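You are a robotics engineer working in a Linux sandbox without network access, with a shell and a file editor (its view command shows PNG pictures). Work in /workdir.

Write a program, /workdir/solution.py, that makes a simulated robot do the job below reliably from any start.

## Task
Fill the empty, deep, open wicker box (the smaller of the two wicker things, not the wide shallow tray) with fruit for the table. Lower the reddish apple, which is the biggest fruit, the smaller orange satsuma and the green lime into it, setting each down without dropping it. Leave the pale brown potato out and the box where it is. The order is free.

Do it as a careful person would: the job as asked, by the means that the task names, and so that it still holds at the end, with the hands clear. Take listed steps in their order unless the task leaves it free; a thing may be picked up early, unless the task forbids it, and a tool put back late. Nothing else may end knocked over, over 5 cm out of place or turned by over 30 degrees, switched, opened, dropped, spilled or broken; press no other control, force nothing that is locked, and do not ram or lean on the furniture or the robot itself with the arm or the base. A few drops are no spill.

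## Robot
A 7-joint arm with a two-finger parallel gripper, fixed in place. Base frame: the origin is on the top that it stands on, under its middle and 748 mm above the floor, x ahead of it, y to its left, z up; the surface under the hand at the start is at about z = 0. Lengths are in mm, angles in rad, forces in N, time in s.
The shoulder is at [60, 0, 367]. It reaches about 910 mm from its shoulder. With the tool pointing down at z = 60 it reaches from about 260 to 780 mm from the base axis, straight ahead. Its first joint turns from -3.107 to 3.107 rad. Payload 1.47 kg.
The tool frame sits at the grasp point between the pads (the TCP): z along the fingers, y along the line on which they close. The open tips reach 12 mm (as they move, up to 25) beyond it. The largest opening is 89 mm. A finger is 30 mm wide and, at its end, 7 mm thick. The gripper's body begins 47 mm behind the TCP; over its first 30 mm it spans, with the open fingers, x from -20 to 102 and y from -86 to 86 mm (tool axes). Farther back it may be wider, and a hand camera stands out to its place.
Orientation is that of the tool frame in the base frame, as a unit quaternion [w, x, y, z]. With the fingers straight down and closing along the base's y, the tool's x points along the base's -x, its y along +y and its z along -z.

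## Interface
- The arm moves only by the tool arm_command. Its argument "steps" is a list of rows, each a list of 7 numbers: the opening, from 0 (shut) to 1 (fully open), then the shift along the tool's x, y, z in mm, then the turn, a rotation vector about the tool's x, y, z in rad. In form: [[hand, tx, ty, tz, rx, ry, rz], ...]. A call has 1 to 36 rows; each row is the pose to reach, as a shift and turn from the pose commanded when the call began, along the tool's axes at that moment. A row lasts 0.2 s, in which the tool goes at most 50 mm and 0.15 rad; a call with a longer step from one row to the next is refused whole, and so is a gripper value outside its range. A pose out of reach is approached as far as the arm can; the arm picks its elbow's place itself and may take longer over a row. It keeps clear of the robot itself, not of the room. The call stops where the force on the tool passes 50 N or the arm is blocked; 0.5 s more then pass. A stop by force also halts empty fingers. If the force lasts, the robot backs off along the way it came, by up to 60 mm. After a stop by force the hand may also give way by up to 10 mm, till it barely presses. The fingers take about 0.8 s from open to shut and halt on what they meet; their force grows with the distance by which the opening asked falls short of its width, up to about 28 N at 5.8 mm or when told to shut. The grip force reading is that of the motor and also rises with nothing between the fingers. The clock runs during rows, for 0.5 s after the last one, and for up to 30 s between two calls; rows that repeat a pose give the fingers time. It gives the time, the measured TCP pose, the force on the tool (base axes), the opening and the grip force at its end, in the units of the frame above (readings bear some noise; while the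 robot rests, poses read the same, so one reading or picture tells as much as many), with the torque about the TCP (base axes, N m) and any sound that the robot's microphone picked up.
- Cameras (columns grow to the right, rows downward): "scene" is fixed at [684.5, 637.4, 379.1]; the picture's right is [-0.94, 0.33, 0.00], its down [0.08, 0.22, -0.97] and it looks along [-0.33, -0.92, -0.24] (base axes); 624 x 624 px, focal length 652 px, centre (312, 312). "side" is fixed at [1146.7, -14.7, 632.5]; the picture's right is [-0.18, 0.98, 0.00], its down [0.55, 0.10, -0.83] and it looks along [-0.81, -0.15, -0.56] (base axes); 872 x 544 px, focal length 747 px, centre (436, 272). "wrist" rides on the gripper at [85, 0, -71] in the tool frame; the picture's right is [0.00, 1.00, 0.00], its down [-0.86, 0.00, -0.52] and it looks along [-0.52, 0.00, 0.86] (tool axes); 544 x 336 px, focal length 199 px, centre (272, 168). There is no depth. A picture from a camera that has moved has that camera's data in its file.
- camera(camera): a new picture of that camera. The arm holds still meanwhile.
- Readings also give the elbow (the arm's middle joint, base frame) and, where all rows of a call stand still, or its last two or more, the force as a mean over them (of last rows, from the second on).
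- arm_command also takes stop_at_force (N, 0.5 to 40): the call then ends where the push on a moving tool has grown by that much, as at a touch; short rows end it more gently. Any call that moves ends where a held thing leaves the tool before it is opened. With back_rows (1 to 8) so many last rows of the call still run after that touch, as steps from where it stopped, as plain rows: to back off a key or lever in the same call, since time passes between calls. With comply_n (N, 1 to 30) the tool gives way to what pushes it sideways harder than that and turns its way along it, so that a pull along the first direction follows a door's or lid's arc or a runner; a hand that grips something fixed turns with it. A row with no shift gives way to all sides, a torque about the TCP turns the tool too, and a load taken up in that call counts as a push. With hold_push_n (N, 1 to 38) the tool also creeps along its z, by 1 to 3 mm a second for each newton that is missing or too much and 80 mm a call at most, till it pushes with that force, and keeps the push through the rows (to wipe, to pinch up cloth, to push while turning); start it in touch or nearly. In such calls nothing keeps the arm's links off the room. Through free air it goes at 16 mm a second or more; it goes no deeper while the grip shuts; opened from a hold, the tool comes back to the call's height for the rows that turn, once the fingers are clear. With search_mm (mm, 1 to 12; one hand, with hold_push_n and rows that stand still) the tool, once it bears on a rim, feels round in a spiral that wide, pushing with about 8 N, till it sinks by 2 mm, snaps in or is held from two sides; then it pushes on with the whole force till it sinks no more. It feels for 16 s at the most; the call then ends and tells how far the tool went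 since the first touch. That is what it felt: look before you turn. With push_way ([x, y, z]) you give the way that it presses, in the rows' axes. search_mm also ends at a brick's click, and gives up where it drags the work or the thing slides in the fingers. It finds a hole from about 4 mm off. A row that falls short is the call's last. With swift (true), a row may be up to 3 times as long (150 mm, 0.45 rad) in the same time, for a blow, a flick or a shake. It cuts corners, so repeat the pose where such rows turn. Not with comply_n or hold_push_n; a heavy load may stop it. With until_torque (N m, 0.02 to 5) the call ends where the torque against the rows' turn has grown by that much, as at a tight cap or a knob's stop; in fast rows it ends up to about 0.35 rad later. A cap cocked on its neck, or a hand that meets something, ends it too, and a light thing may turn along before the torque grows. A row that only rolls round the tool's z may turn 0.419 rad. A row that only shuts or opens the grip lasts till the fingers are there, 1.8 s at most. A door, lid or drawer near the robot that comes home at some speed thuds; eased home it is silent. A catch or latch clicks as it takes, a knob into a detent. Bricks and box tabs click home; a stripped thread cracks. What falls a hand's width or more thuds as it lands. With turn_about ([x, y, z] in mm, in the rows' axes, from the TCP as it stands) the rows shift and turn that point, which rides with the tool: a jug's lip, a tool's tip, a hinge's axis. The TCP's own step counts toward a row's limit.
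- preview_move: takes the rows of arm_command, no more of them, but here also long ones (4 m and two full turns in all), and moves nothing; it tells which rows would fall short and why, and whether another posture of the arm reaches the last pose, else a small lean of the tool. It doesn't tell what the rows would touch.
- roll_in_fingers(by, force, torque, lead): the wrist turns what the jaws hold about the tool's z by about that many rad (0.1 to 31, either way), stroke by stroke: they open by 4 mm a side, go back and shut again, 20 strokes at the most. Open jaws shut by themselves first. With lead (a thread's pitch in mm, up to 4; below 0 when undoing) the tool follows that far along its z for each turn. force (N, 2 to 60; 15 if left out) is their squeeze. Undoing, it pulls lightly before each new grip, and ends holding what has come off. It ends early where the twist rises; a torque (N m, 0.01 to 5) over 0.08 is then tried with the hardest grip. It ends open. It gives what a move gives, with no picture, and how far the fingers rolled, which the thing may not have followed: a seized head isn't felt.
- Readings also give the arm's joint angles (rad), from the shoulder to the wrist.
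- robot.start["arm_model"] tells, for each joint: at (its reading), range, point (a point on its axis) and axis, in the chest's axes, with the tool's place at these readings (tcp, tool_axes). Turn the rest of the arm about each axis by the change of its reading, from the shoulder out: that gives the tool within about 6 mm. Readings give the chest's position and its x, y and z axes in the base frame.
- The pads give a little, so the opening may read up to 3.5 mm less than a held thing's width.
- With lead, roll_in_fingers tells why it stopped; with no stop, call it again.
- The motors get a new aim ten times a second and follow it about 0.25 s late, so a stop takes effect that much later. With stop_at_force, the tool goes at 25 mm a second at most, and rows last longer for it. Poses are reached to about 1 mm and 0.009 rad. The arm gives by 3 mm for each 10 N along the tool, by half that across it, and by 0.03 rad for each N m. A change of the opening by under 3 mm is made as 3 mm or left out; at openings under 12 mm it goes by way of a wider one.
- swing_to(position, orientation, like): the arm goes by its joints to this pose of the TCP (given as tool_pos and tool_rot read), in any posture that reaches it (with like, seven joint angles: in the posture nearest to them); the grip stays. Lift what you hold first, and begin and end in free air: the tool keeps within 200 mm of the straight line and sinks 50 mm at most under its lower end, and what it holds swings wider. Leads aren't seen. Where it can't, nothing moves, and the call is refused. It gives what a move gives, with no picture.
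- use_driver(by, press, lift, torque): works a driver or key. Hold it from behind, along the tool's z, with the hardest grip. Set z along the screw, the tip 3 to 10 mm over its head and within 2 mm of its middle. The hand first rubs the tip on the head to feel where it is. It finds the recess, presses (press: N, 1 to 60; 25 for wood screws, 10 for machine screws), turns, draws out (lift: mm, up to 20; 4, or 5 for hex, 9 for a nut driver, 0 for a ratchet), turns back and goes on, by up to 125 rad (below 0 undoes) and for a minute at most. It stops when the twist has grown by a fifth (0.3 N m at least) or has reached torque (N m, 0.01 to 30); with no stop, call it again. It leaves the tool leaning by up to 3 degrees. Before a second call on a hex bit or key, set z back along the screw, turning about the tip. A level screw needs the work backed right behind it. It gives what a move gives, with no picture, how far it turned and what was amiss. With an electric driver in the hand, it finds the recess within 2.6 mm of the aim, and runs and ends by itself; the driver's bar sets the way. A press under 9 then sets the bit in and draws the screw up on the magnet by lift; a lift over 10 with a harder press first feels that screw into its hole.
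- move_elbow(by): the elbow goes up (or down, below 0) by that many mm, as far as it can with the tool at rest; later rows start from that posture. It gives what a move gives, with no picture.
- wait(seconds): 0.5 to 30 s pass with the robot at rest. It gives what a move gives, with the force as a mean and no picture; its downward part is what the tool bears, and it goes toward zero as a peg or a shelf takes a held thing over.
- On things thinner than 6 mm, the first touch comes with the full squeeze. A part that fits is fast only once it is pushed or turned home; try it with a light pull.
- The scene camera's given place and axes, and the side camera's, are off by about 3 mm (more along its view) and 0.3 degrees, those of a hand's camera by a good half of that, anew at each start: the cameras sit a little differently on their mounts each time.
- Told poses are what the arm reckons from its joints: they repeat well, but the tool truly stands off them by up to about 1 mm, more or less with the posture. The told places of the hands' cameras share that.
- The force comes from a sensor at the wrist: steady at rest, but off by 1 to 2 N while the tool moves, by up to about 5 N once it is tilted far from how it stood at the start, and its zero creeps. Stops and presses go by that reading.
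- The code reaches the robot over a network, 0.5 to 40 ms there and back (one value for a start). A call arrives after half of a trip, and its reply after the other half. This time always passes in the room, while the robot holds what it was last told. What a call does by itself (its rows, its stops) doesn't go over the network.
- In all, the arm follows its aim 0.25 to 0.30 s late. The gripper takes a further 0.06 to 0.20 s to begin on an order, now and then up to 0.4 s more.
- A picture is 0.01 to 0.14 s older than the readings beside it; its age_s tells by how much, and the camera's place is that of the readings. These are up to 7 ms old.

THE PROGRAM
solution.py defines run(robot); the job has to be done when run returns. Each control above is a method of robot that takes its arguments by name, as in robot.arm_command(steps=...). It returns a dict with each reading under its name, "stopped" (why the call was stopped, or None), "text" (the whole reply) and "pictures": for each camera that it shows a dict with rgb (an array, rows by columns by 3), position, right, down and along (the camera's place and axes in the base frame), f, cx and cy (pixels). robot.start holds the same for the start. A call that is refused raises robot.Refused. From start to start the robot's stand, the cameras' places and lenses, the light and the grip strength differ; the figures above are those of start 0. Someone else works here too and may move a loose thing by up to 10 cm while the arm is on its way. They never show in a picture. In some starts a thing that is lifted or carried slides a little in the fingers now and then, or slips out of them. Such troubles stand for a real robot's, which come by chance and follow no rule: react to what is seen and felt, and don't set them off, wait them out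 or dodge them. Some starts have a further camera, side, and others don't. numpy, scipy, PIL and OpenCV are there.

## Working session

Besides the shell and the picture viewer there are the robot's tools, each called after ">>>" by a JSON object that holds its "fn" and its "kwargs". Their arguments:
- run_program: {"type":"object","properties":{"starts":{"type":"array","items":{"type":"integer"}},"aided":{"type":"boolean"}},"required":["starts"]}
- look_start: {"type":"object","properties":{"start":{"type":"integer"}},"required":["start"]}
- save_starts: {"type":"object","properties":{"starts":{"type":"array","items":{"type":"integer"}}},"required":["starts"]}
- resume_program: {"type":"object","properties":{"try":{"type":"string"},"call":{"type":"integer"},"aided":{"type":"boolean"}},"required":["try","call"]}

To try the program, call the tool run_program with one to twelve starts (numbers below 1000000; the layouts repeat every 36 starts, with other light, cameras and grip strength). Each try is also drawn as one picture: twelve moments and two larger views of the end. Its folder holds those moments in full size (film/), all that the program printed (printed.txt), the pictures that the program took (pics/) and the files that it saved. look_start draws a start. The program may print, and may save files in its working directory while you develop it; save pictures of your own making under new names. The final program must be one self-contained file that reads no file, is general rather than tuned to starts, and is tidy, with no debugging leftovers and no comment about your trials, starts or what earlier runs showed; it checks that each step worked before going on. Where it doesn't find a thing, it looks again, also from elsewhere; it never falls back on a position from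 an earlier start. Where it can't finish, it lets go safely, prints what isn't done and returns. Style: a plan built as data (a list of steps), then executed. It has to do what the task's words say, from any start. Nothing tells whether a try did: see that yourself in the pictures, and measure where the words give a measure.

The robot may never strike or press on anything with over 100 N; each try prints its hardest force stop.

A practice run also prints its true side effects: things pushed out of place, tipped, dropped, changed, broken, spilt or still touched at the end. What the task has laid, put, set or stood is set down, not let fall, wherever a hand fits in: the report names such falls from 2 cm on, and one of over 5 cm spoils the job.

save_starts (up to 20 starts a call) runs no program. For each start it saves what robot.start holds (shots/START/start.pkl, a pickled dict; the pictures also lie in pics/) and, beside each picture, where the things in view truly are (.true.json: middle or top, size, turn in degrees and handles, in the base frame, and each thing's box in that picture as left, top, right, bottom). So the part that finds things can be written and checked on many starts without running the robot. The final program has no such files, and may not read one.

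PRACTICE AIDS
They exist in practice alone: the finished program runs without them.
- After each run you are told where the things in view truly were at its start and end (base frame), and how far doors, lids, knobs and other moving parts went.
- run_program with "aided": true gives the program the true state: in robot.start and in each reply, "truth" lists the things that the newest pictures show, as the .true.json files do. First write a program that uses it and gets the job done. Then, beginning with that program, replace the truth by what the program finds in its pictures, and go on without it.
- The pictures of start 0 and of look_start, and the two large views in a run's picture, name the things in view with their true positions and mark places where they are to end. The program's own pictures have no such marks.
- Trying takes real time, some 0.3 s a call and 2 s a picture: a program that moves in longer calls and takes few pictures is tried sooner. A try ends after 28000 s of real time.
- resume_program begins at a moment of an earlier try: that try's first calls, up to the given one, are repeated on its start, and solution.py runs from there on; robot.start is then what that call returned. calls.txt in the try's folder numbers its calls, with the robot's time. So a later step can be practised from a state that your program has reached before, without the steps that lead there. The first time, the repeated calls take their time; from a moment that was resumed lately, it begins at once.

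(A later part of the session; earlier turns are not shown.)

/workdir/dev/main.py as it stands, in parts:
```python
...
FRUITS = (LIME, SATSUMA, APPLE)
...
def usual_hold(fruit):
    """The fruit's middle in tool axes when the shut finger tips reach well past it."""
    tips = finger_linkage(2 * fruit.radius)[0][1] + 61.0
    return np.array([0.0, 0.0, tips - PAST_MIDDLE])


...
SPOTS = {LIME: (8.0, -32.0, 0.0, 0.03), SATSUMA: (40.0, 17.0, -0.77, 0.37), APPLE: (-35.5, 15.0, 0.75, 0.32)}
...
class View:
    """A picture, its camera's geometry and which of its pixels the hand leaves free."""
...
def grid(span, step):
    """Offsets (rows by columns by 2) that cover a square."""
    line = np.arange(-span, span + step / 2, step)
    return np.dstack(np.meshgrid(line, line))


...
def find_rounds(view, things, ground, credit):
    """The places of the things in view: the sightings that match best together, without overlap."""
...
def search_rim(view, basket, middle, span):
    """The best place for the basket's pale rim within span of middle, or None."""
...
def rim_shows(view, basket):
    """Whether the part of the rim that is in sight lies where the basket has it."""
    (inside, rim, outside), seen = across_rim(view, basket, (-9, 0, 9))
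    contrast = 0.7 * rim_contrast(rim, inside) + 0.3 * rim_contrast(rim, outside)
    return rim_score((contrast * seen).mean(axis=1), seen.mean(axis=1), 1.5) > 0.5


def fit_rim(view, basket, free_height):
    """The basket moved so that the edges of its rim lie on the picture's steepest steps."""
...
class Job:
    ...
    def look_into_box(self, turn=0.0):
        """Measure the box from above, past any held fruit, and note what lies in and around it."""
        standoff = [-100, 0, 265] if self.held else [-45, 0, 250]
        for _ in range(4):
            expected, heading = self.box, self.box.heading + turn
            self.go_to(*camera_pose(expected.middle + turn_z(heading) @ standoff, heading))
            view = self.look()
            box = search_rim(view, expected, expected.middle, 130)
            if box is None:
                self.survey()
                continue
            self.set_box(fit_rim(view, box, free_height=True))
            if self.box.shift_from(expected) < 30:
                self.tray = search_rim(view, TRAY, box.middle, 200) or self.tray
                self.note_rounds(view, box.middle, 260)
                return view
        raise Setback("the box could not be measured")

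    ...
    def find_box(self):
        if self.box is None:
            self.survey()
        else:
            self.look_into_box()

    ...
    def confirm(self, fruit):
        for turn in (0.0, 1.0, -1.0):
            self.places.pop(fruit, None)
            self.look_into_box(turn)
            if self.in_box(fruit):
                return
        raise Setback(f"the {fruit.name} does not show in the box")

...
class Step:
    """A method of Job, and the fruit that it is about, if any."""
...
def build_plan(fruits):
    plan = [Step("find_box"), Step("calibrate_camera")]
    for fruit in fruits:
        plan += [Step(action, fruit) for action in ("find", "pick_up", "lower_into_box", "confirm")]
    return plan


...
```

```bash
cd /workdir && sed -i 's/fit_rim(view, box, free_height=True)/fit_rim(view, box, free_height=not self.calibrated)/' dev/main.py && cp dev/main.py solution.py && awk 'length>120{print FILENAME": "FNR": "length}' solution.py; python -m pyflakes solution.py 2>&1 | head; wc -l solution.py; sed -n '560,720p;775,960p' solution.py
```

```text
python3.13: No module named pyflakes
940 solution.py
        corners = [np.array([(x, y, z) for y, z, *sides in part for x in sides]) for part in hand_parts(self.opening)]
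        return View(picture, self.mount_error, [part @ self.axes.T + self.position for part in corners])


# ------------------------------------------------------------------- the job

# Places to look at the table from: the camera's bearing off the middle of the work,
# its distance from the base and its height.
LOOKOUTS = [*product((0.0, -0.55, 0.55, 1.1, -1.1), (600,), (560,)),
            *product((-0.8, -0.3, 0.3, 0.8), (430, 720), (470,))]
HOVER = 115.0
REACH = 830.0


class Job:
    """What is known of the table, and the steps of the work."""

    def __init__(self, robot):
        self.arm = Arm(robot)
        self.start_bearing = bearing(self.arm.position)
        self.box = self.tray = None
        self.calibrated = False
        self.places = {}
        self.last_trace = {}
        self.spots = dict(SPOTS)
        self.holds = {fruit: usual_hold(fruit) for fruit in FRUITS}
        self.held = None
        self.pick_pose = None
        self.misses = []
        self.failed_grasps = []
        self.reached = []
        self.settled = set()

    # What is where

    def in_box(self, thing):
        return thing in self.places and self.box is not None and bool(self.box.covers(self.places[thing]))

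    def is_done(self, fruit):
        return fruit in self.settled and self.in_box(fruit)

    def set_box(self, box):
        """Note the box's place; what lies in it goes along."""
        for thing in filter(self.in_box, list(self.places)):
            self.places[thing] = box.to_base(self.box.to_local(self.places[thing]))
        self.box = box

    def credit(self, thing, centre):
        """What speaks for or against a sighting besides its looks: reach, misses and the last place."""
        if np.hypot(*centre[:2]) > REACH:
            return -np.inf
        misses = sum(missed is thing and np.linalg.norm(centre - place) < 30 for missed, place in self.misses)
        moved = np.linalg.norm(centre - self.places[thing]) if thing in self.places else 25.0
        return np.interp(moved, (0, 25, 110, 140), (4, 0, 0, -8)) - 4 * misses

    def note_rounds(self, view, middle, span):
        """Find the round things within span of middle and note their places."""
        offsets = grid(span, 4.0)
        ground = np.dstack([offsets + middle[:2], np.zeros(offsets.shape[:2])])
        for basket in filter(None, (self.tray, self.box)):
            ground[basket.covers(ground), 2] = basket.floor
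        things = [thing for thing in FRUITS + (POTATO,) if thing is not self.held]
        found = find_rounds(view, things, ground, self.credit)
        for thing, centre in found.items():
            self.places = {other: place for other, place in self.places.items()
                           if not overlap(thing, centre, other, place)}
            self.places[thing] = self.last_trace[thing] = centre
        return found

    def lookouts(self):
        middle = bearing(self.box.middle) if self.box else self.start_bearing
        return [(middle + aside, distance, height) for aside, distance, height in LOOKOUTS]

    def look_from(self, outward, distance, height):
        """A picture of the table from a lookout, and the place in its middle."""
        self.go_to(*camera_pose(turn_z(outward) @ [distance, 0, height], outward, 0.32))
        return self.look(), turn_z(outward) @ [distance - 0.15 * height, 0, 0]

    def survey(self):
        """Look over the table till the box shows, and note what else is in view."""
        for lookout in self.lookouts():
            view, middle = self.look_from(*lookout)
            box = search_rim(view, BOX, middle, 450)
            if box:
                self.set_box(box)
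                self.tray = search_rim(view, TRAY, box.middle, 200) or self.tray
            self.note_rounds(view, middle, 460)
            if box:
                return
        raise Setback("the box was not found")

    def look_into_box(self, turn=0.0):
        """Measure the box from above, past any held fruit, and note what lies in and around it."""
        standoff = [-100, 0, 265] if self.held else [-45, 0, 250]
        for _ in range(4):
            expected, heading = self.box, self.box.heading + turn
            self.go_to(*camera_pose(expected.middle + turn_z(heading) @ standoff, heading))
            view = self.look()
            box = search_rim(view, expected, expected.middle, 130)
            if box is None:
                self.survey()
                continue
            self.set_box(fit_rim(view, box, free_height=not self.calibrated))
            if self.box.shift_from(expected) < 30:
                self.tray = search_rim(view, TRAY, box.middle, 200) or self.tray
                self.note_rounds(view, box.middle, 260)
                return view
        raise Setback("the box could not be measured")

    def rearrange(self, fruit):
        """Make sure that this fruit and those after it have room in the box."""
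        contents = {thing: place for thing, place in self.places.items() if self.in_box(thing) and thing is not fruit}
        coming = {later: self.spots[later] for later in FRUITS[FRUITS.index(fruit):] if later not in contents}
        self.spots.update(arrange(self.box, contents, coming, self.holds))

    # The hand and what it holds

    def has_grip(self, fruit):
        return 2 * fruit.half_height - 16 < self.arm.opening < 2 * fruit.radius + 6

    def check_hold(self):
        """Raise a setback if the held fruit has left the fingers."""
        if self.arm.reading["stopped"]:
            self.arm.set_opening(0.0)
        if not self.has_grip(self.held):
            fruit, self.held = self.held, None
            self.last_trace[fruit] = self.arm.position
            raise Setback(f"the {fruit.name} slipped out of the fingers")

    def carry(self, position, axes, step=25.0):
        arrived = self.arm.try_move(position, axes, step)
        reason = self.arm.reading["stopped"] or "a pose was out of reach"
        self.check_hold()
        if not arrived:
            raise Setback(reason)

    def go_to(self, position, axes):
        """Go to a pose high over the table, rising first."""
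        if self.held is None:
            self.arm.swing(position, axes)
            return
        if self.arm.is_low():
            self.carry(at_height(self.arm.position, CRUISE_HEIGHT), self.arm.axes)
        self.carry(position, axes)

    def look(self):
        """A picture; where a fruit is held, note how far it has slid down and leave it out."""
        view = self.arm.look()
        if self.held:
            holds = self.holds[self.held] - np.arange(-5.0, 20.0)[:, None] * (UP @ self.arm.axes)
            outlines = outline(view, self.held, holds @ self.arm.axes.T + self.arm.position, 64)
            best = np.argmax(clarity(view, outlines, 2.0))
            self.holds[self.held] = holds[best]
            view.hide(outlines[best])
        return view

    def choose_grasp(self, fruit):
        """The grasp that suits the fruit's place, its spot in the box and the arm best."""
        centre, (_, _, spot_turn, spot_lean) = self.places[fruit], self.spots[fruit]
        hands = {opening: hand_points(opening) for opening in (FULL_OPENING, 2 * fruit.radius + 10)}

        box = fit_rim(view, self.box, free_height=False)
        if not rim_shows(view, box) or box.shift_from(self.box) > 7:
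            return False
        self.set_box(box)
        return True

    def touch_down(self, fruit, force):
        """Lower the held fruit till it touches; False unless that is at the height of the box's floor."""
        position, axes, _ = spot_pose(self.box, fruit, self.spots[fruit], self.holds[fruit])
        self.carry(position + (self.box.depth + 12) * UP, axes, 15.0)
        self.arm.try_move(position - 20 * UP, axes, 4.0, stop_at_force=force)
        touched, height = bool(self.arm.reading["stopped"]), self.arm.position[2] - position[2]
        self.check_hold()
        return touched and height < 14

    def release(self):
        """Open just enough to free the fruit, and rise straight out."""
        self.arm.set_opening(self.arm.opening + RELEASE_PLAY)
        self.last_trace[self.held] = self.arm.position
        self.held = None
        self.arm.rise()

    # The steps of the plan

    def find_box(self):
        if self.box is None:
            self.survey()
        else:
            self.look_into_box()

    def calibrate_camera(self):
        """Learn how the camera sits on its mount from three looks at the box, turned far apart."""
        def misfit(guess, looks):
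            error, middle = guess[:3], guess[3:]
            return np.concatenate([seen + error @ axes - middle for axes, seen in looks]
                                  + [0.25 * error, [0.4 * (middle[2] - BOX.top)]])

        for _ in range(3):
            if self.calibrated:
                return
            looks = [(self.look_into_box(turn).axes, self.box.middle) for turn in (1.0, 0.0, -1.0)]
            fit = least_squares(misfit, np.append(np.zeros(3), self.box.middle), args=(looks,))
            if np.abs(fit.fun).max() < 2.5:
                self.arm.mount_error, (x, y, top) = fit.x[:3], fit.x[3:]
                self.set_box(replace(self.box, x=x, y=y, top=top))
                self.calibrated = True

    def find(self, fruit):
        """Look for a fruit whose place is not known: near its last trace first, then all over."""
        lookouts = self.lookouts()
        if fruit in self.last_trace:
            trace = self.last_trace[fruit]
            lookouts.insert(0, (bearing(trace), np.clip(np.hypot(*trace[:2]) + 40, 430, 720), 470))
        for lookout in lookouts:
            if fruit not in self.places:
                self.note_rounds(*self.look_from(*lookout), 460)
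        for turn in (1.0, 0.0, -1.0):
            if fruit not in self.places:
                self.look_into_box(turn)
        if fruit not in self.places:
            raise Setback(f"the {fruit.name} was not found")

    def pick_up(self, fruit):
        """Grip and lift the fruit. One that fell into the box stays if the hand has no room there."""
        self.settled.discard(fruit)
        self.holds[fruit] = usual_hold(fruit)
        self.rearrange(fruit)
        for attempt in range(6):
            self.find(fruit)
            grasp = self.choose_grasp(fruit)
            if self.in_box(fruit) and (grasp.room < -8 or attempt > 3):
                print(f"{fruit.name}: it fell into the box and stays where it lies")
                self.settled.add(fruit)
                return
            if self.hover_over_fruit(fruit, grasp) and self.reach_around(fruit, grasp):
                break
            print(f"{fruit.name}: not between the fingers, looking again")
        else:
            raise Setback(f"the fingers did not get around the {fruit.name}")
        self.pick_pose = self.arm.position, self.arm.axes
        self.arm.set_opening(0.0)
        if not self.has_grip(fruit):
            self.arm.set_opening(grasp.opening)
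            raise Setback(f"the fingers did not close on the {fruit.name}")
        self.held = fruit
        self.holds[fruit] = self.arm.axes.T @ (self.places.pop(fruit) - self.arm.position) * [1, 0, 1]
        self.carry(at_height(self.arm.position, CRUISE_HEIGHT), self.arm.axes)

    def lower_into_box(self, fruit):
        """Set the fruit down on the box's floor, a little more firmly at each attempt."""
        for force in (3, 4, 6, 8):
            if not self.hover_over_spot(fruit):
                print(f"{fruit.name}: the box is not where it was, looking again")
            elif not self.touch_down(fruit, force):
                print(f"{fruit.name}: no touch at the height of the floor, looking again")
            else:
                self.release()
                self.settled.add(fruit)
                return
            self.look_into_box()
        raise Setback(f"the {fruit.name} did not reach the floor of the box")

    def confirm(self, fruit):
        for turn in (0.0, 1.0, -1.0):
            self.places.pop(fruit, None)
            self.look_into_box(turn)
            if self.in_box(fruit):
                return
        raise Setback(f"the {fruit.name} does not show in the box")

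    def let_go(self):
        """Put a fruit that is still held back where it was taken, and get the hand clear."""
        if self.held:
            position, axes = self.pick_pose
            self.go_to(at_height(position, CRUISE_HEIGHT), axes)
            self.carry(position + HOVER * UP, axes)
            self.arm.try_move(position - 20 * UP, axes, 4.0, stop_at_force=4)
            self.release()
        self.arm.rise()
        self.arm.set_opening(FULL_OPENING)


# ------------------------------------------------------------------ the plan

TRIES = 5


@dataclass(frozen=True)
class Step:
    """A method of Job, and the fruit that it is about, if any."""
    action: str
    fruit: Round = None


def build_plan(fruits):
    plan = [Step("find_box"), Step("calibrate_camera")]
    for fruit in fruits:
        plan += [Step(action, fruit) for action in ("find", "pick_up", "lower_into_box", "confirm")]
    return plan


def plan_after(setbacks):
    """Let go, then begin anew with the fruits that have tries left."""
    if setbacks[None] > TRIES:
        return []
    fruits = [fruit for fruit in FRUITS if setbacks[fruit] < TRIES and setbacks[None] < TRIES]
    return [Step("let_go")] + (build_plan(fruits) if fruits else [])


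def run(robot):
    job, setbacks = Job(robot), Counter()
    plan = build_plan(FRUITS)
    while plan:
        step = plan.pop(0)
        action = getattr(job, step.action)
        try:
            if step.fruit is None:
                action()
            elif not job.is_done(step.fruit):
                action(step.fruit)
        except (Setback, robot.Refused) as setback:
            print(f"{step.action}: {setback}")
            setbacks[step.fruit] += 1
            plan = plan_after(setbacks)
    missing = [fruit.name for fruit in FRUITS if not job.in_box(fruit)]
    print("Not done, not in the box: " + ", ".join(missing) if missing else "Done: all three fruits are in the box.")
```

```bash
cd /workdir && python - <<'E'
p='dev/main.py'; s=open(p).read()
def rep(a,b):
    global s
    assert s.count(a)==1,(s.count(a),a)
    s=s.replace(a,b)
rep('''        self.places = {}
        self.last_trace = {}
        self.spots = dict(SPOTS)
        self.holds = {fruit: usual_hold(fruit) for fruit in FRUITS}
        self.held = None
        self.pick_pose = None
        self.misses = []
        self.failed_grasps = []
        self.reached = []
        self.settled = set()
''','''        self.spots = dict(SPOTS)
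        self.holds = {fruit: usual_hold(fruit) for fruit in FRUITS}
        self.held = None
        self.pick_pose = None
        self.places = {}         # where each thing lies, if that is known
        self.last_trace = {}     # where each thing was last seen or held
        self.misses = []         # (fruit, place) that a closer look did not bear out
        self.failed_grasps = []  # (place, heading) from which the hand did not get there
        self.reached = []        # places that the fingers have gone down around
        self.settled = set()     # fruits that need no more handling
''')
rep('''        for _ in range(3):
            if self.calibrated:
                return
            looks =''','''        if self.calibrated:
            return
        for _ in range(3):
            looks =''')
rep('''                self.calibrated = True

    def find(''','''                self.calibrated = True
                return
        print("the looks at the box disagree, so the camera's place stays as given")

    def find(''')
rep('''    def confirm(self, fruit):
''','''    def confirm(self, fruit):
        """See that the fruit lies in the box."""
''')
rep('''    def find_box(self):
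''','''    def find_box(self):
        """Find the box, or measure it again."""
''')
rep('''def build_plan(fruits):
    plan =''','''def build_plan(fruits):
    """The steps for these fruits; the last ones catch a fruit that has since left the box."""
    plan =''')
rep('''"lower_into_box", "confirm")]
    return plan
''','''"lower_into_box", "confirm")]
    return plan + [Step("confirm", fruit) for fruit in fruits]
''')
open(p,'w').write(s)
E
cp dev/main.py solution.py; cd dev; python - <<'E'
import main as S, numpy as np, json, cv2, ast
f='/workdir/runs/011_start2/pics/042_wrist.png'
j=json.load(open(f[:-3]+'json')); j['rgb']=cv2.imread(f)[...,::-1]
v=S.View(j,np.zeros(3),[])
g=S.grid(40,4.); G=np.dstack([g+[0,900],np.zeros(g.shape[:2])])
print(S.find_rounds(v,S.FRUITS,G,lambda t,c:0), S.search_rim(v,S.BOX,np.array([0,900.]),130), S.rim_shows(v,S.fit_rim(v,S.replace(S.BOX,y=900.),False)))
src=open('main.py').read(); t=ast.parse(src)
names={n.id for n in ast.walk(t) if isinstance(n,ast.Name) and isinstance(n.ctx,ast.Load)}|{n.attr for n in ast.walk(t) if isinstance(n,ast.Attribute)}
defs=[n.name for n in ast.walk(t) if isinstance(n,(ast.FunctionDef,ast.ClassDef))]+[a.asname or a.name for n in ast.walk(t) if isinstance(n,(ast.Import,ast.ImportFrom)) for a in n.names]+[x.id for n in t.body if isinstance(n,ast.Assign) for x in n.targets]
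print('unused:',[d for d in defs if d not in names]); print(max(map(len,src.splitlines())))
E
```

```text
{} None False
unused: ['run', '__init__', '__init__', '__init__', 'find_box', 'calibrate_camera', 'pick_up', 'lower_into_box', 'confirm', 'let_go']
118
```

>>> {"fn": "run_program", "kwargs": {"starts": [720,4321,9002,36028,82519,120010,250007,333333,481516,600613,871234,999999]}}

```text
start 720: the program ran to its end; ended at 121 s after 62 calls; force stops 0; side effects: none; picture: runs/014_start720/film.png
truly, at the start (base frame, mm): apple middle [566.0, 71.0, 31.0], turned -135.0 degrees; napkin basket middle [693.0, -226.0, 56.0], turned -133.0 degrees; satsuma middle [426.0, 0.0, 22.0], turned -135.0 degrees; lime middle [367.0, -156.0, 22.0], turned -135.0 degrees; coaster middle [552.0, -354.0, 52.0], turned -128.0 degrees; coaster middle [551.0, -355.0, 44.0], turned -133.0 degrees; coaster middle [551.0, -354.0, 36.0], turned -134.0 degrees; coaster middle [554.0, -351.0, 28.0], turned -132.0 degrees; coaster middle [553.0, -352.0, 20.0], turned -133.0 degrees; coaster middle [553.0, -352.0, 12.0], turned -130.0 degrees; potato middle [205.0, -177.0, 24.0], turned -135.0 degrees
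truly, at the end (base frame, mm): apple middle [727.0, -212.0, 47.0], turned -137.0 degrees; napkin basket middle [693.0, -226.0, 56.0], turned -133.0 degrees; satsuma middle [677.0, -265.0, 38.0], turned -136.0 degrees; lime middle [660.0, -209.0, 38.0], turned -137.0 degrees; woven tray middle [622.0, -262.0, 31.0], turned -135.0 degrees; coaster middle [552.0, -354.0, 52.0], turned -128.0 degrees; coaster middle [551.0, -355.0, 44.0], turned -133.0 degrees; coaster middle [551.0, -354.0, 36.0], turned -134.0 degrees; coaster middle [554.0, -351.0, 28.0], turned -132.0 degrees; coaster middle [553.0, -352.0, 20.0], turned -133.0 degrees; coaster middle [553.0, -352.0, 12.0], turned -130.0 degrees; pepper pot middle [905.0, -368.0, 39.0], turned -135.0 degrees; salt pot middle [955.0, -318.0, 39.0], turned -135.0 degrees
Done: all three fruits are in the box.

start 4321: the program ran to its end; ended at 121 s after 64 calls; force stops 0; side effects: none; picture: runs/014_start4321/film.png
truly, at the start (base frame, mm): apple middle [495.0, 0.0, 31.0], turned -135.0 degrees; napkin basket middle [622.0, -297.0, 56.0], turned -133.0 degrees; satsuma middle [355.0, -71.0, 22.0], turned -135.0 degrees; lime middle [296.0, -226.0, 22.0], turned -135.0 degrees
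truly, at the end (base frame, mm): apple middle [657.0, -283.0, 47.0], turned -136.0 degrees; napkin basket middle [622.0, -297.0, 56.0], turned -133.0 degrees; satsuma middle [606.0, -337.0, 38.0], turned -125.0 degrees; lime middle [591.0, -279.0, 38.0], turned -134.0 degrees; woven tray middle [552.0, -332.0, 31.0], turned -135.0 degrees; coaster middle [481.0, -424.0, 52.0], turned -128.0 degrees; coaster middle [480.0, -425.0, 44.0], turned -133.0 degrees; coaster middle [480.0, -425.0, 36.0], turned -134.0 degrees; coaster middle [483.0, -422.0, 28.0], turned -132.0 degrees; coaster middle [482.0, -423.0, 20.0], turned -133.0 degrees; coaster middle [482.0, -423.0, 12.0], turned -130.0 degrees; pepper pot middle [834.0, -438.0, 39.0], turned -135.0 degrees; salt pot middle [884.0, -389.0, 39.0], turned -135.0 degrees
Done: all three fruits are in the box.

start 9002: the program ran to its end; ended at 118 s after 62 calls; force stops 0; side effects: none; picture: runs/014_start9002/film.png
truly, at the start (base frame, mm): apple middle [530.0, 35.0, 31.0], turned -135.0 degrees; napkin basket middle [658.0, -262.0, 56.0], turned -133.0 degrees; satsuma middle [391.0, -36.0, 22.0], turned -135.0 degrees; lime middle [332.0, -191.0, 22.0], turned -135.0 degrees; potato middle [170.0, -212.0, 24.0], turned -135.0 degrees; coaster middle [516.0, -389.0, 52.0], turned -128.0 degrees; coaster middle [515.0, -390.0, 44.0], turned -133.0 degrees; coaster middle [515.0, -390.0, 36.0], turned -134.0 degrees; coaster middle [518.0, -387.0, 28.0], turned -132.0 degrees; coaster middle [517.0, -388.0, 20.0], turned -133.0 degrees; coaster middle [517.0, -388.0, 12.0], turned -130.0 degrees
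truly, at the end (base frame, mm): apple middle [691.0, -247.0, 47.0], turned -133.0 degrees; napkin basket middle [658.0, -262.0, 56.0], turned -133.0 degrees; satsuma middle [642.0, -302.0, 38.0], turned -137.0 degrees; lime middle [624.0, -243.0, 38.0], turned -136.0 degrees; woven tray middle [587.0, -297.0, 31.0], turned -135.0 degrees; coaster middle [516.0, -389.0, 52.0], turned -128.0 degrees; coaster middle [515.0, -390.0, 44.0], turned -133.0 degrees; coaster middle [515.0, -390.0, 36.0], turned -134.0 degrees; coaster middle [518.0, -387.0, 28.0], turned -132.0 degrees; coaster middle [517.0, -388.0, 20.0], turned -133.0 degrees; coaster middle [517.0, -388.0, 12.0], turned -130.0 degrees; pepper pot middle [870.0, -403.0, 39.0], turned -135.0 degrees; salt pot middle [919.0, -354.0, 39.0], turned -135.0 degrees
Done: all three fruits are in the box.

start 36028: the program ran to its end; ended at 121 s after 62 calls; force stops 0; side effects: none; picture: runs/014_start36028/film.png
truly, at the start (base frame, mm): apple middle [200.0, 350.0, 31.0], turned 0.0 degrees; napkin basket middle [320.0, 650.0, 56.0], turned 2.0 degrees; satsuma middle [349.0, 302.0, 22.0], turned 0.0 degrees; lime middle [501.0, 370.0, 22.0], turned 0.0 degrees; potato middle [630.0, 270.0, 24.0], turned 0.0 degrees; coaster middle [510.0, 640.0, 52.0], turned 7.0 degrees; woven tray middle [395.0, 625.0, 31.0], turned 0.0 degrees; coaster middle [512.0, 640.0, 44.0], turned 2.0 degrees; coaster middle [511.0, 640.0, 36.0], turned 1.0 degrees; coaster middle [507.0, 640.0, 28.0], turned 3.0 degrees; coaster middle [508.0, 640.0, 20.0], turned 2.0 degrees
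truly, at the end (base frame, mm): apple middle [285.0, 663.0, 47.0], turned 0.0 degrees; napkin basket middle [320.0, 650.0, 56.0], turned 2.0 degrees; satsuma middle [360.0, 668.0, 38.0], turned 1.0 degrees; lime middle [329.0, 616.0, 38.0], turned -2.0 degrees; woven tray middle [395.0, 625.0, 31.0], turned 0.0 degrees; coaster middle [510.0, 640.0, 52.0], turned 7.0 degrees; coaster middle [512.0, 640.0, 44.0], turned 2.0 degrees; coaster middle [511.0, 640.0, 36.0], turned 1.0 degrees; coaster middle [507.0, 640.0, 28.0], turned 3.0 degrees; coaster middle [508.0, 640.0, 20.0], turned 2.0 degrees; coaster middle [509.0, 640.0, 12.0], turned 5.0 degrees; pepper pot middle [270.0, 900.0, 39.0], turned 0.0 degrees; salt pot middle [200.0, 900.0, 39.0], turned 0.0 degrees
Done: all three fruits are in the box.

start 82519: the program ran to its end; ended at 119 s after 62 calls; force stops 0; side effects: none; picture: runs/014_start82519/film.png
truly, at the start (base frame, mm): apple middle [495.0, 0.0, 31.0], turned -135.0 degrees; napkin basket middle [622.0, -297.0, 56.0], turned -133.0 degrees; satsuma middle [355.0, -71.0, 22.0], turned -135.0 degrees; lime middle [296.0, -226.0, 22.0], turned -135.0 degrees; potato middle [134.0, -247.0, 24.0], turned -135.0 degrees; coaster middle [481.0, -424.0, 52.0], turned -128.0 degrees
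truly, at the end (base frame, mm): apple middle [656.0, -280.0, 47.0], turned -136.0 degrees; napkin basket middle [622.0, -297.0, 56.0], turned -133.0 degrees; satsuma middle [606.0, -336.0, 38.0], turned -130.0 degrees; lime middle [592.0, -277.0, 38.0], turned -134.0 degrees; woven tray middle [552.0, -332.0, 31.0], turned -135.0 degrees; coaster middle [481.0, -424.0, 52.0], turned -128.0 degrees; coaster middle [480.0, -425.0, 44.0], turned -133.0 degrees; coaster middle [480.0, -425.0, 36.0], turned -134.0 degrees; coaster middle [483.0, -422.0, 28.0], turned -132.0 degrees; coaster middle [482.0, -423.0, 20.0], turned -133.0 degrees; coaster middle [482.0, -423.0, 12.0], turned -130.0 degrees; pepper pot middle [834.0, -438.0, 39.0], turned -135.0 degrees; salt pot middle [884.0, -389.0, 39.0], turned -135.0 degrees
Done: all three fruits are in the box.

start 120010: the program ran to its end; ended at 125 s after 64 calls; force stops 0; side effects: none; picture: runs/014_start120010/film.png
truly, at the start (base frame, mm): apple middle [530.0, 35.0, 31.0], turned -135.0 degrees; napkin basket middle [658.0, -262.0, 56.0], turned -133.0 degrees; satsuma middle [391.0, -36.0, 22.0], turned -135.0 degrees; lime middle [332.0, -191.0, 22.0], turned -135.0 degrees
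truly, at the end (base frame, mm): apple middle [692.0, -247.0, 47.0], turned -133.0 degrees; napkin basket middle [658.0, -262.0, 56.0], turned -133.0 degrees; satsuma middle [641.0, -302.0, 38.0], turned -136.0 degrees; lime middle [626.0, -245.0, 38.0], turned -136.0 degrees; woven tray middle [587.0, -297.0, 31.0], turned -135.0 degrees; coaster middle [516.0, -389.0, 52.0], turned -128.0 degrees; coaster middle [515.0, -390.0, 44.0], turned -133.0 degrees; coaster middle [515.0, -390.0, 36.0], turned -134.0 degrees; coaster middle [518.0, -387.0, 28.0], turned -132.0 degrees; coaster middle [517.0, -388.0, 20.0], turned -133.0 degrees; coaster middle [517.0, -388.0, 12.0], turned -130.0 degrees; pepper pot middle [870.0, -403.0, 39.0], turned -135.0 degrees; salt pot middle [919.0, -354.0, 39.0], turned -135.0 degrees
Done: all three fruits are in the box.

start 250007: the program ran to its end; ended at 124 s after 64 calls; force stops 0; side effects: none; picture: runs/014_start250007/film.png
truly, at the start (base frame, mm): apple middle [495.0, 0.0, 31.0], turned -135.0 degrees; napkin basket middle [622.0, -297.0, 56.0], turned -133.0 degrees; satsuma middle [355.0, -71.0, 22.0], turned -135.0 degrees; lime middle [296.0, -227.0, 22.0], turned -135.0 degrees
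truly, at the end (base frame, mm): apple middle [657.0, -281.0, 47.0], turned -136.0 degrees; napkin basket middle [622.0, -297.0, 56.0], turned -133.0 degrees; satsuma middle [606.0, -337.0, 38.0], turned -130.0 degrees; lime middle [591.0, -279.0, 38.0], turned -135.0 degrees; woven tray middle [552.0, -332.0, 31.0], turned -135.0 degrees; coaster middle [481.0, -424.0, 52.0], turned -128.0 degrees; coaster middle [480.0, -425.0, 44.0], turned -133.0 degrees; coaster middle [480.0, -425.0, 36.0], turned -134.0 degrees; coaster middle [483.0, -422.0, 28.0], turned -132.0 degrees; coaster middle [482.0, -423.0, 20.0], turned -133.0 degrees; coaster middle [482.0, -423.0, 12.0], turned -130.0 degrees; pepper pot middle [834.0, -438.0, 39.0], turned -135.0 degrees; salt pot middle [884.0, -389.0, 39.0], turned -135.0 degrees
Done: all three fruits are in the box.

start 333333: the program ran to its end; ended at 117 s after 62 calls; force stops 0; side effects: none; picture: runs/014_start333333/film.png
truly, at the start (base frame, mm): apple middle [566.0, 71.0, 31.0], turned -135.0 degrees; napkin basket middle [693.0, -226.0, 56.0], turned -133.0 degrees; satsuma middle [426.0, 0.0, 22.0], turned -135.0 degrees; lime middle [367.0, -156.0, 22.0], turned -135.0 degrees; coaster middle [552.0, -354.0, 52.0], turned -128.0 degrees; coaster middle [551.0, -355.0, 44.0], turned -133.0 degrees; woven tray middle [622.0, -262.0, 31.0], turned -135.0 degrees; coaster middle [551.0, -354.0, 36.0], turned -134.0 degrees; coaster middle [554.0, -351.0, 28.0], turned -132.0 degrees; potato middle [205.0, -177.0, 24.0], turned -135.0 degrees; coaster middle [553.0, -352.0, 20.0], turned -133.0 degrees; coaster middle [553.0, -352.0, 12.0], turned -130.0 degrees
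truly, at the end (base frame, mm): apple middle [728.0, -211.0, 47.0], turned -137.0 degrees; napkin basket middle [693.0, -226.0, 56.0], turned -133.0 degrees; satsuma middle [676.0, -266.0, 38.0], turned -136.0 degrees; lime middle [662.0, -210.0, 38.0], turned -137.0 degrees; woven tray middle [622.0, -262.0, 31.0], turned -135.0 degrees; coaster middle [552.0, -354.0, 52.0], turned -128.0 degrees; coaster middle [551.0, -355.0, 44.0], turned -133.0 degrees; coaster middle [551.0, -354.0, 36.0], turned -134.0 degrees; coaster middle [554.0, -351.0, 28.0], turned -132.0 degrees; coaster middle [553.0, -352.0, 20.0], turned -133.0 degrees; coaster middle [553.0, -352.0, 12.0], turned -130.0 degrees; pepper pot middle [905.0, -368.0, 39.0], turned -135.0 degrees; salt pot middle [955.0, -318.0, 39.0], turned -135.0 degrees
Done: all three fruits are in the box.

start 481516: the program ran to its end; ended at 120 s after 62 calls; force stops 0; side effects: none; picture: runs/014_start481516/film.png
truly, at the start (base frame, mm): apple middle [495.0, 0.0, 31.0], turned -135.0 degrees; napkin basket middle [622.0, -297.0, 56.0], turned -133.0 degrees; satsuma middle [355.0, -71.0, 22.0], turned -135.0 degrees; lime middle [296.0, -226.0, 22.0], turned -135.0 degrees; woven tray middle [552.0, -332.0, 31.0], turned -135.0 degrees
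truly, at the end (base frame, mm): apple middle [657.0, -280.0, 47.0], turned -135.0 degrees; napkin basket middle [622.0, -297.0, 56.0], turned -133.0 degrees; satsuma middle [605.0, -337.0, 38.0], turned -130.0 degrees; lime middle [592.0, -279.0, 38.0], turned -135.0 degrees; woven tray middle [552.0, -332.0, 31.0], turned -135.0 degrees; coaster middle [481.0, -424.0, 52.0], turned -128.0 degrees; coaster middle [480.0, -425.0, 44.0], turned -133.0 degrees; coaster middle [480.0, -425.0, 36.0], turned -134.0 degrees; coaster middle [483.0, -422.0, 28.0], turned -132.0 degrees; coaster middle [482.0, -423.0, 20.0], turned -133.0 degrees; coaster middle [482.0, -423.0, 12.0], turned -130.0 degrees; pepper pot middle [834.0, -438.0, 39.0], turned -135.0 degrees; salt pot middle [884.0, -389.0, 39.0], turned -135.0 degrees
Done: all three fruits are in the box.

start 600613: the program ran to its end; ended at 120 s after 62 calls; force stops 0; side effects: none; picture: runs/014_start600613/film.png
truly, at the start (base frame, mm): apple middle [495.0, 0.0, 31.0], turned -135.0 degrees; napkin basket middle [622.0, -297.0, 56.0], turned -133.0 degrees; satsuma middle [355.0, -71.0, 22.0], turned -135.0 degrees; lime middle [296.0, -226.0, 22.0], turned -135.0 degrees; woven tray middle [552.0, -332.0, 31.0], turned -135.0 degrees; coaster middle [481.0, -424.0, 52.0], turned -128.0 degrees; potato middle [134.0, -247.0, 24.0], turned -135.0 degrees; coaster middle [480.0, -425.0, 44.0], turned -133.0 degrees; coaster middle [480.0, -425.0, 36.0], turned -134.0 degrees; coaster middle [483.0, -422.0, 28.0], turned -132.0 degrees
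truly, at the end (base frame, mm): apple middle [658.0, -281.0, 47.0], turned -135.0 degrees; napkin basket middle [622.0, -297.0, 56.0], turned -133.0 degrees; satsuma middle [606.0, -339.0, 38.0], turned -131.0 degrees; lime middle [591.0, -280.0, 38.0], turned -135.0 degrees; woven tray middle [552.0, -332.0, 31.0], turned -135.0 degrees; coaster middle [481.0, -424.0, 52.0], turned -128.0 degrees; coaster middle [480.0, -425.0, 44.0], turned -133.0 degrees; coaster middle [480.0, -425.0, 36.0], turned -134.0 degrees; coaster middle [483.0, -422.0, 28.0], turned -132.0 degrees; coaster middle [482.0, -423.0, 20.0], turned -133.0 degrees; coaster middle [482.0, -423.0, 12.0], turned -130.0 degrees; pepper pot middle [834.0, -438.0, 39.0], turned -135.0 degrees; salt pot middle [884.0, -389.0, 39.0], turned -135.0 degrees
Done: all three fruits are in the box.

start 871234: the program ran to its end; ended at 120 s after 62 calls; force stops 0; side effects: none; picture: runs/014_start871234/film.png
truly, at the start (base frame, mm): apple middle [530.0, 35.0, 31.0], turned -135.0 degrees; napkin basket middle [658.0, -262.0, 56.0], turned -133.0 degrees; satsuma middle [391.0, -36.0, 22.0], turned -135.0 degrees; lime middle [332.0, -191.0, 22.0], turned -135.0 degrees; coaster middle [516.0, -389.0, 52.0], turned -128.0 degrees; coaster middle [515.0, -390.0, 44.0], turned -133.0 degrees; coaster middle [516.0, -390.0, 36.0], turned -134.0 degrees; coaster middle [518.0, -387.0, 28.0], turned -132.0 degrees; coaster middle [517.0, -388.0, 20.0], turned -133.0 degrees; coaster middle [517.0, -388.0, 12.0], turned -130.0 degrees; potato middle [170.0, -212.0, 24.0], turned -135.0 degrees; woven tray middle [587.0, -297.0, 31.0], turned -135.0 degrees
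truly, at the end (base frame, mm): apple middle [694.0, -247.0, 47.0], turned -133.0 degrees; napkin basket middle [658.0, -262.0, 56.0], turned -133.0 degrees; satsuma middle [643.0, -302.0, 38.0], turned -136.0 degrees; lime middle [626.0, -243.0, 38.0], turned -137.0 degrees; woven tray middle [587.0, -297.0, 31.0], turned -135.0 degrees; coaster middle [516.0, -389.0, 52.0], turned -128.0 degrees; coaster middle [515.0, -390.0, 44.0], turned -133.0 degrees; coaster middle [516.0, -390.0, 36.0], turned -134.0 degrees; coaster middle [518.0, -387.0, 28.0], turned -132.0 degrees; coaster middle [517.0, -388.0, 20.0], turned -133.0 degrees; coaster middle [517.0, -388.0, 12.0], turned -130.0 degrees; pepper pot middle [870.0, -403.0, 39.0], turned -135.0 degrees; salt pot middle [919.0, -353.0, 39.0], turned -135.0 degrees
Done: all three fruits are in the box.

start 999999: the program ran to its end; ended at 117 s after 62 calls; force stops 0; side effects: none; picture: runs/014_start999999/film.png
truly, at the start (base frame, mm): apple middle [530.0, 35.0, 31.0], turned -135.0 degrees; napkin basket middle [658.0, -262.0, 56.0], turned -133.0 degrees; satsuma middle [391.0, -36.0, 22.0], turned -135.0 degrees; lime middle [332.0, -191.0, 22.0], turned -135.0 degrees; potato middle [170.0, -212.0, 24.0], turned -135.0 degrees; coaster middle [516.0, -389.0, 52.0], turned -128.0 degrees; coaster middle [515.0, -390.0, 44.0], turned -133.0 degrees; coaster middle [516.0, -390.0, 36.0], turned -134.0 degrees; coaster middle [518.0, -387.0, 28.0], turned -132.0 degrees; coaster middle [517.0, -388.0, 20.0], turned -133.0 degrees; coaster middle [517.0, -388.0, 12.0], turned -130.0 degrees
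truly, at the end (base frame, mm): apple middle [693.0, -246.0, 47.0], turned -134.0 degrees; napkin basket middle [658.0, -262.0, 56.0], turned -133.0 degrees; satsuma middle [642.0, -301.0, 38.0], turned -138.0 degrees; lime middle [627.0, -243.0, 38.0], turned -137.0 degrees; woven tray middle [587.0, -297.0, 31.0], turned -135.0 degrees; coaster middle [516.0, -389.0, 52.0], turned -128.0 degrees; coaster middle [515.0, -390.0, 44.0], turned -133.0 degrees; coaster middle [516.0, -390.0, 36.0], turned -134.0 degrees; coaster middle [518.0, -387.0, 28.0], turned -132.0 degrees; coaster middle [517.0, -388.0, 20.0], turned -133.0 degrees; coaster middle [517.0, -388.0, 12.0], turned -130.0 degrees; pepper pot middle [870.0, -403.0, 39.0], turned -135.0 degrees; salt pot middle [919.0, -353.0, 39.0], turned -135.0 degrees
Done: all three fruits are in the box.
```

View /workdir/runs/014_start999999/film.png

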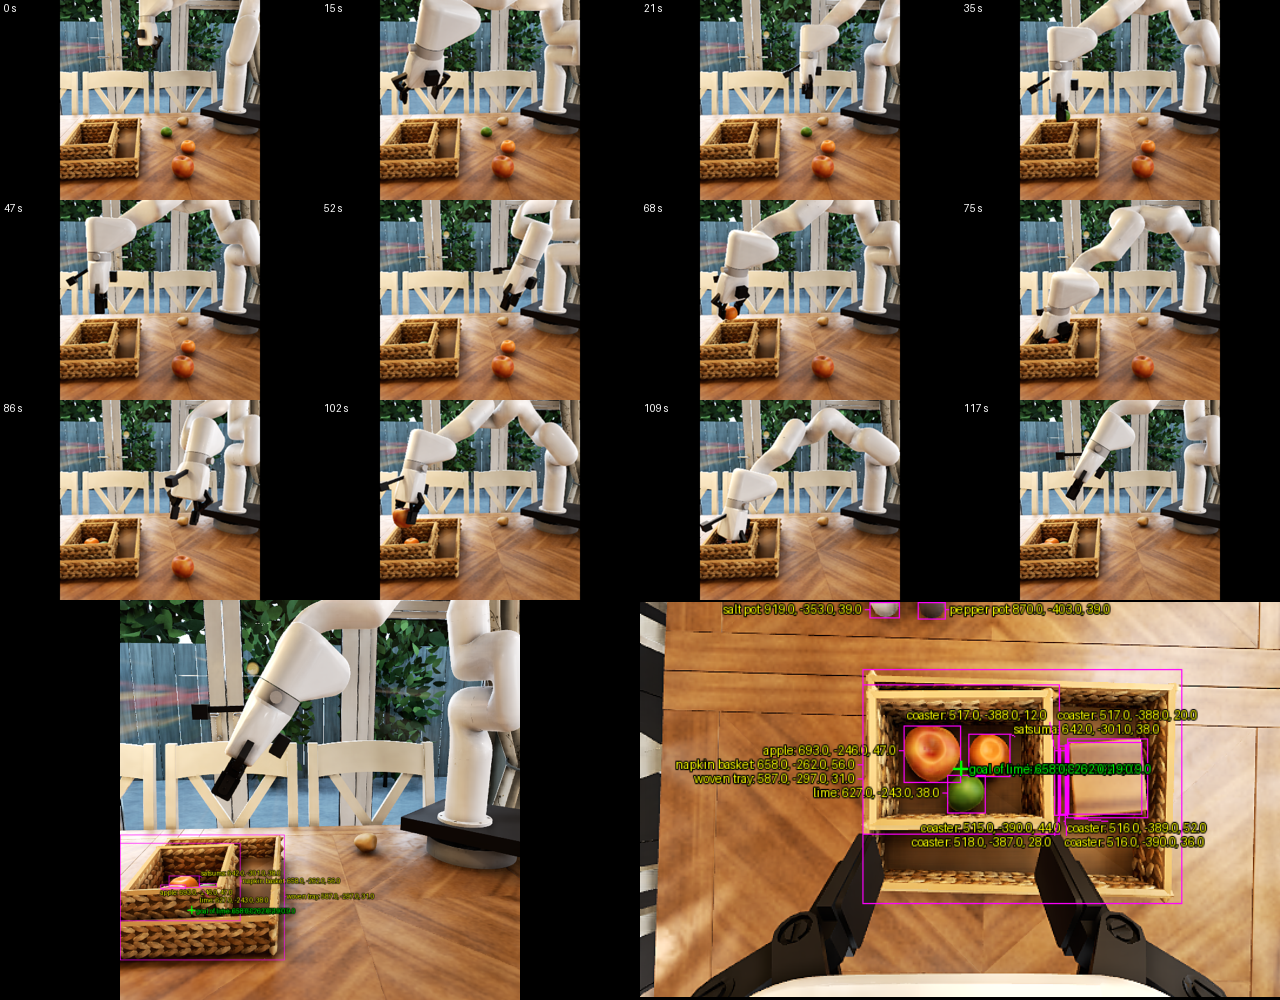

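```bash
cd /workdir && python - <<'E'
import cv2,numpy as np,glob
ims=[]
for d in sorted(glob.glob('runs/014_*')):
    im=cv2.imread(sorted(glob.glob(d+'/pics/*wrist.png'))[-1]); cv2.putText(im,d[9:],(5,20),0,.6,(255,255,255),2); ims.append(cv2.resize(im,None,fx=.8,fy=.8))
cv2.imwrite('dev/a.png',np.vstack([np.hstack(ims[i:i+4]) for i in range(0,12,4)]))
E
cmp solution.py dev/main.py
```

```text
(no output)
```

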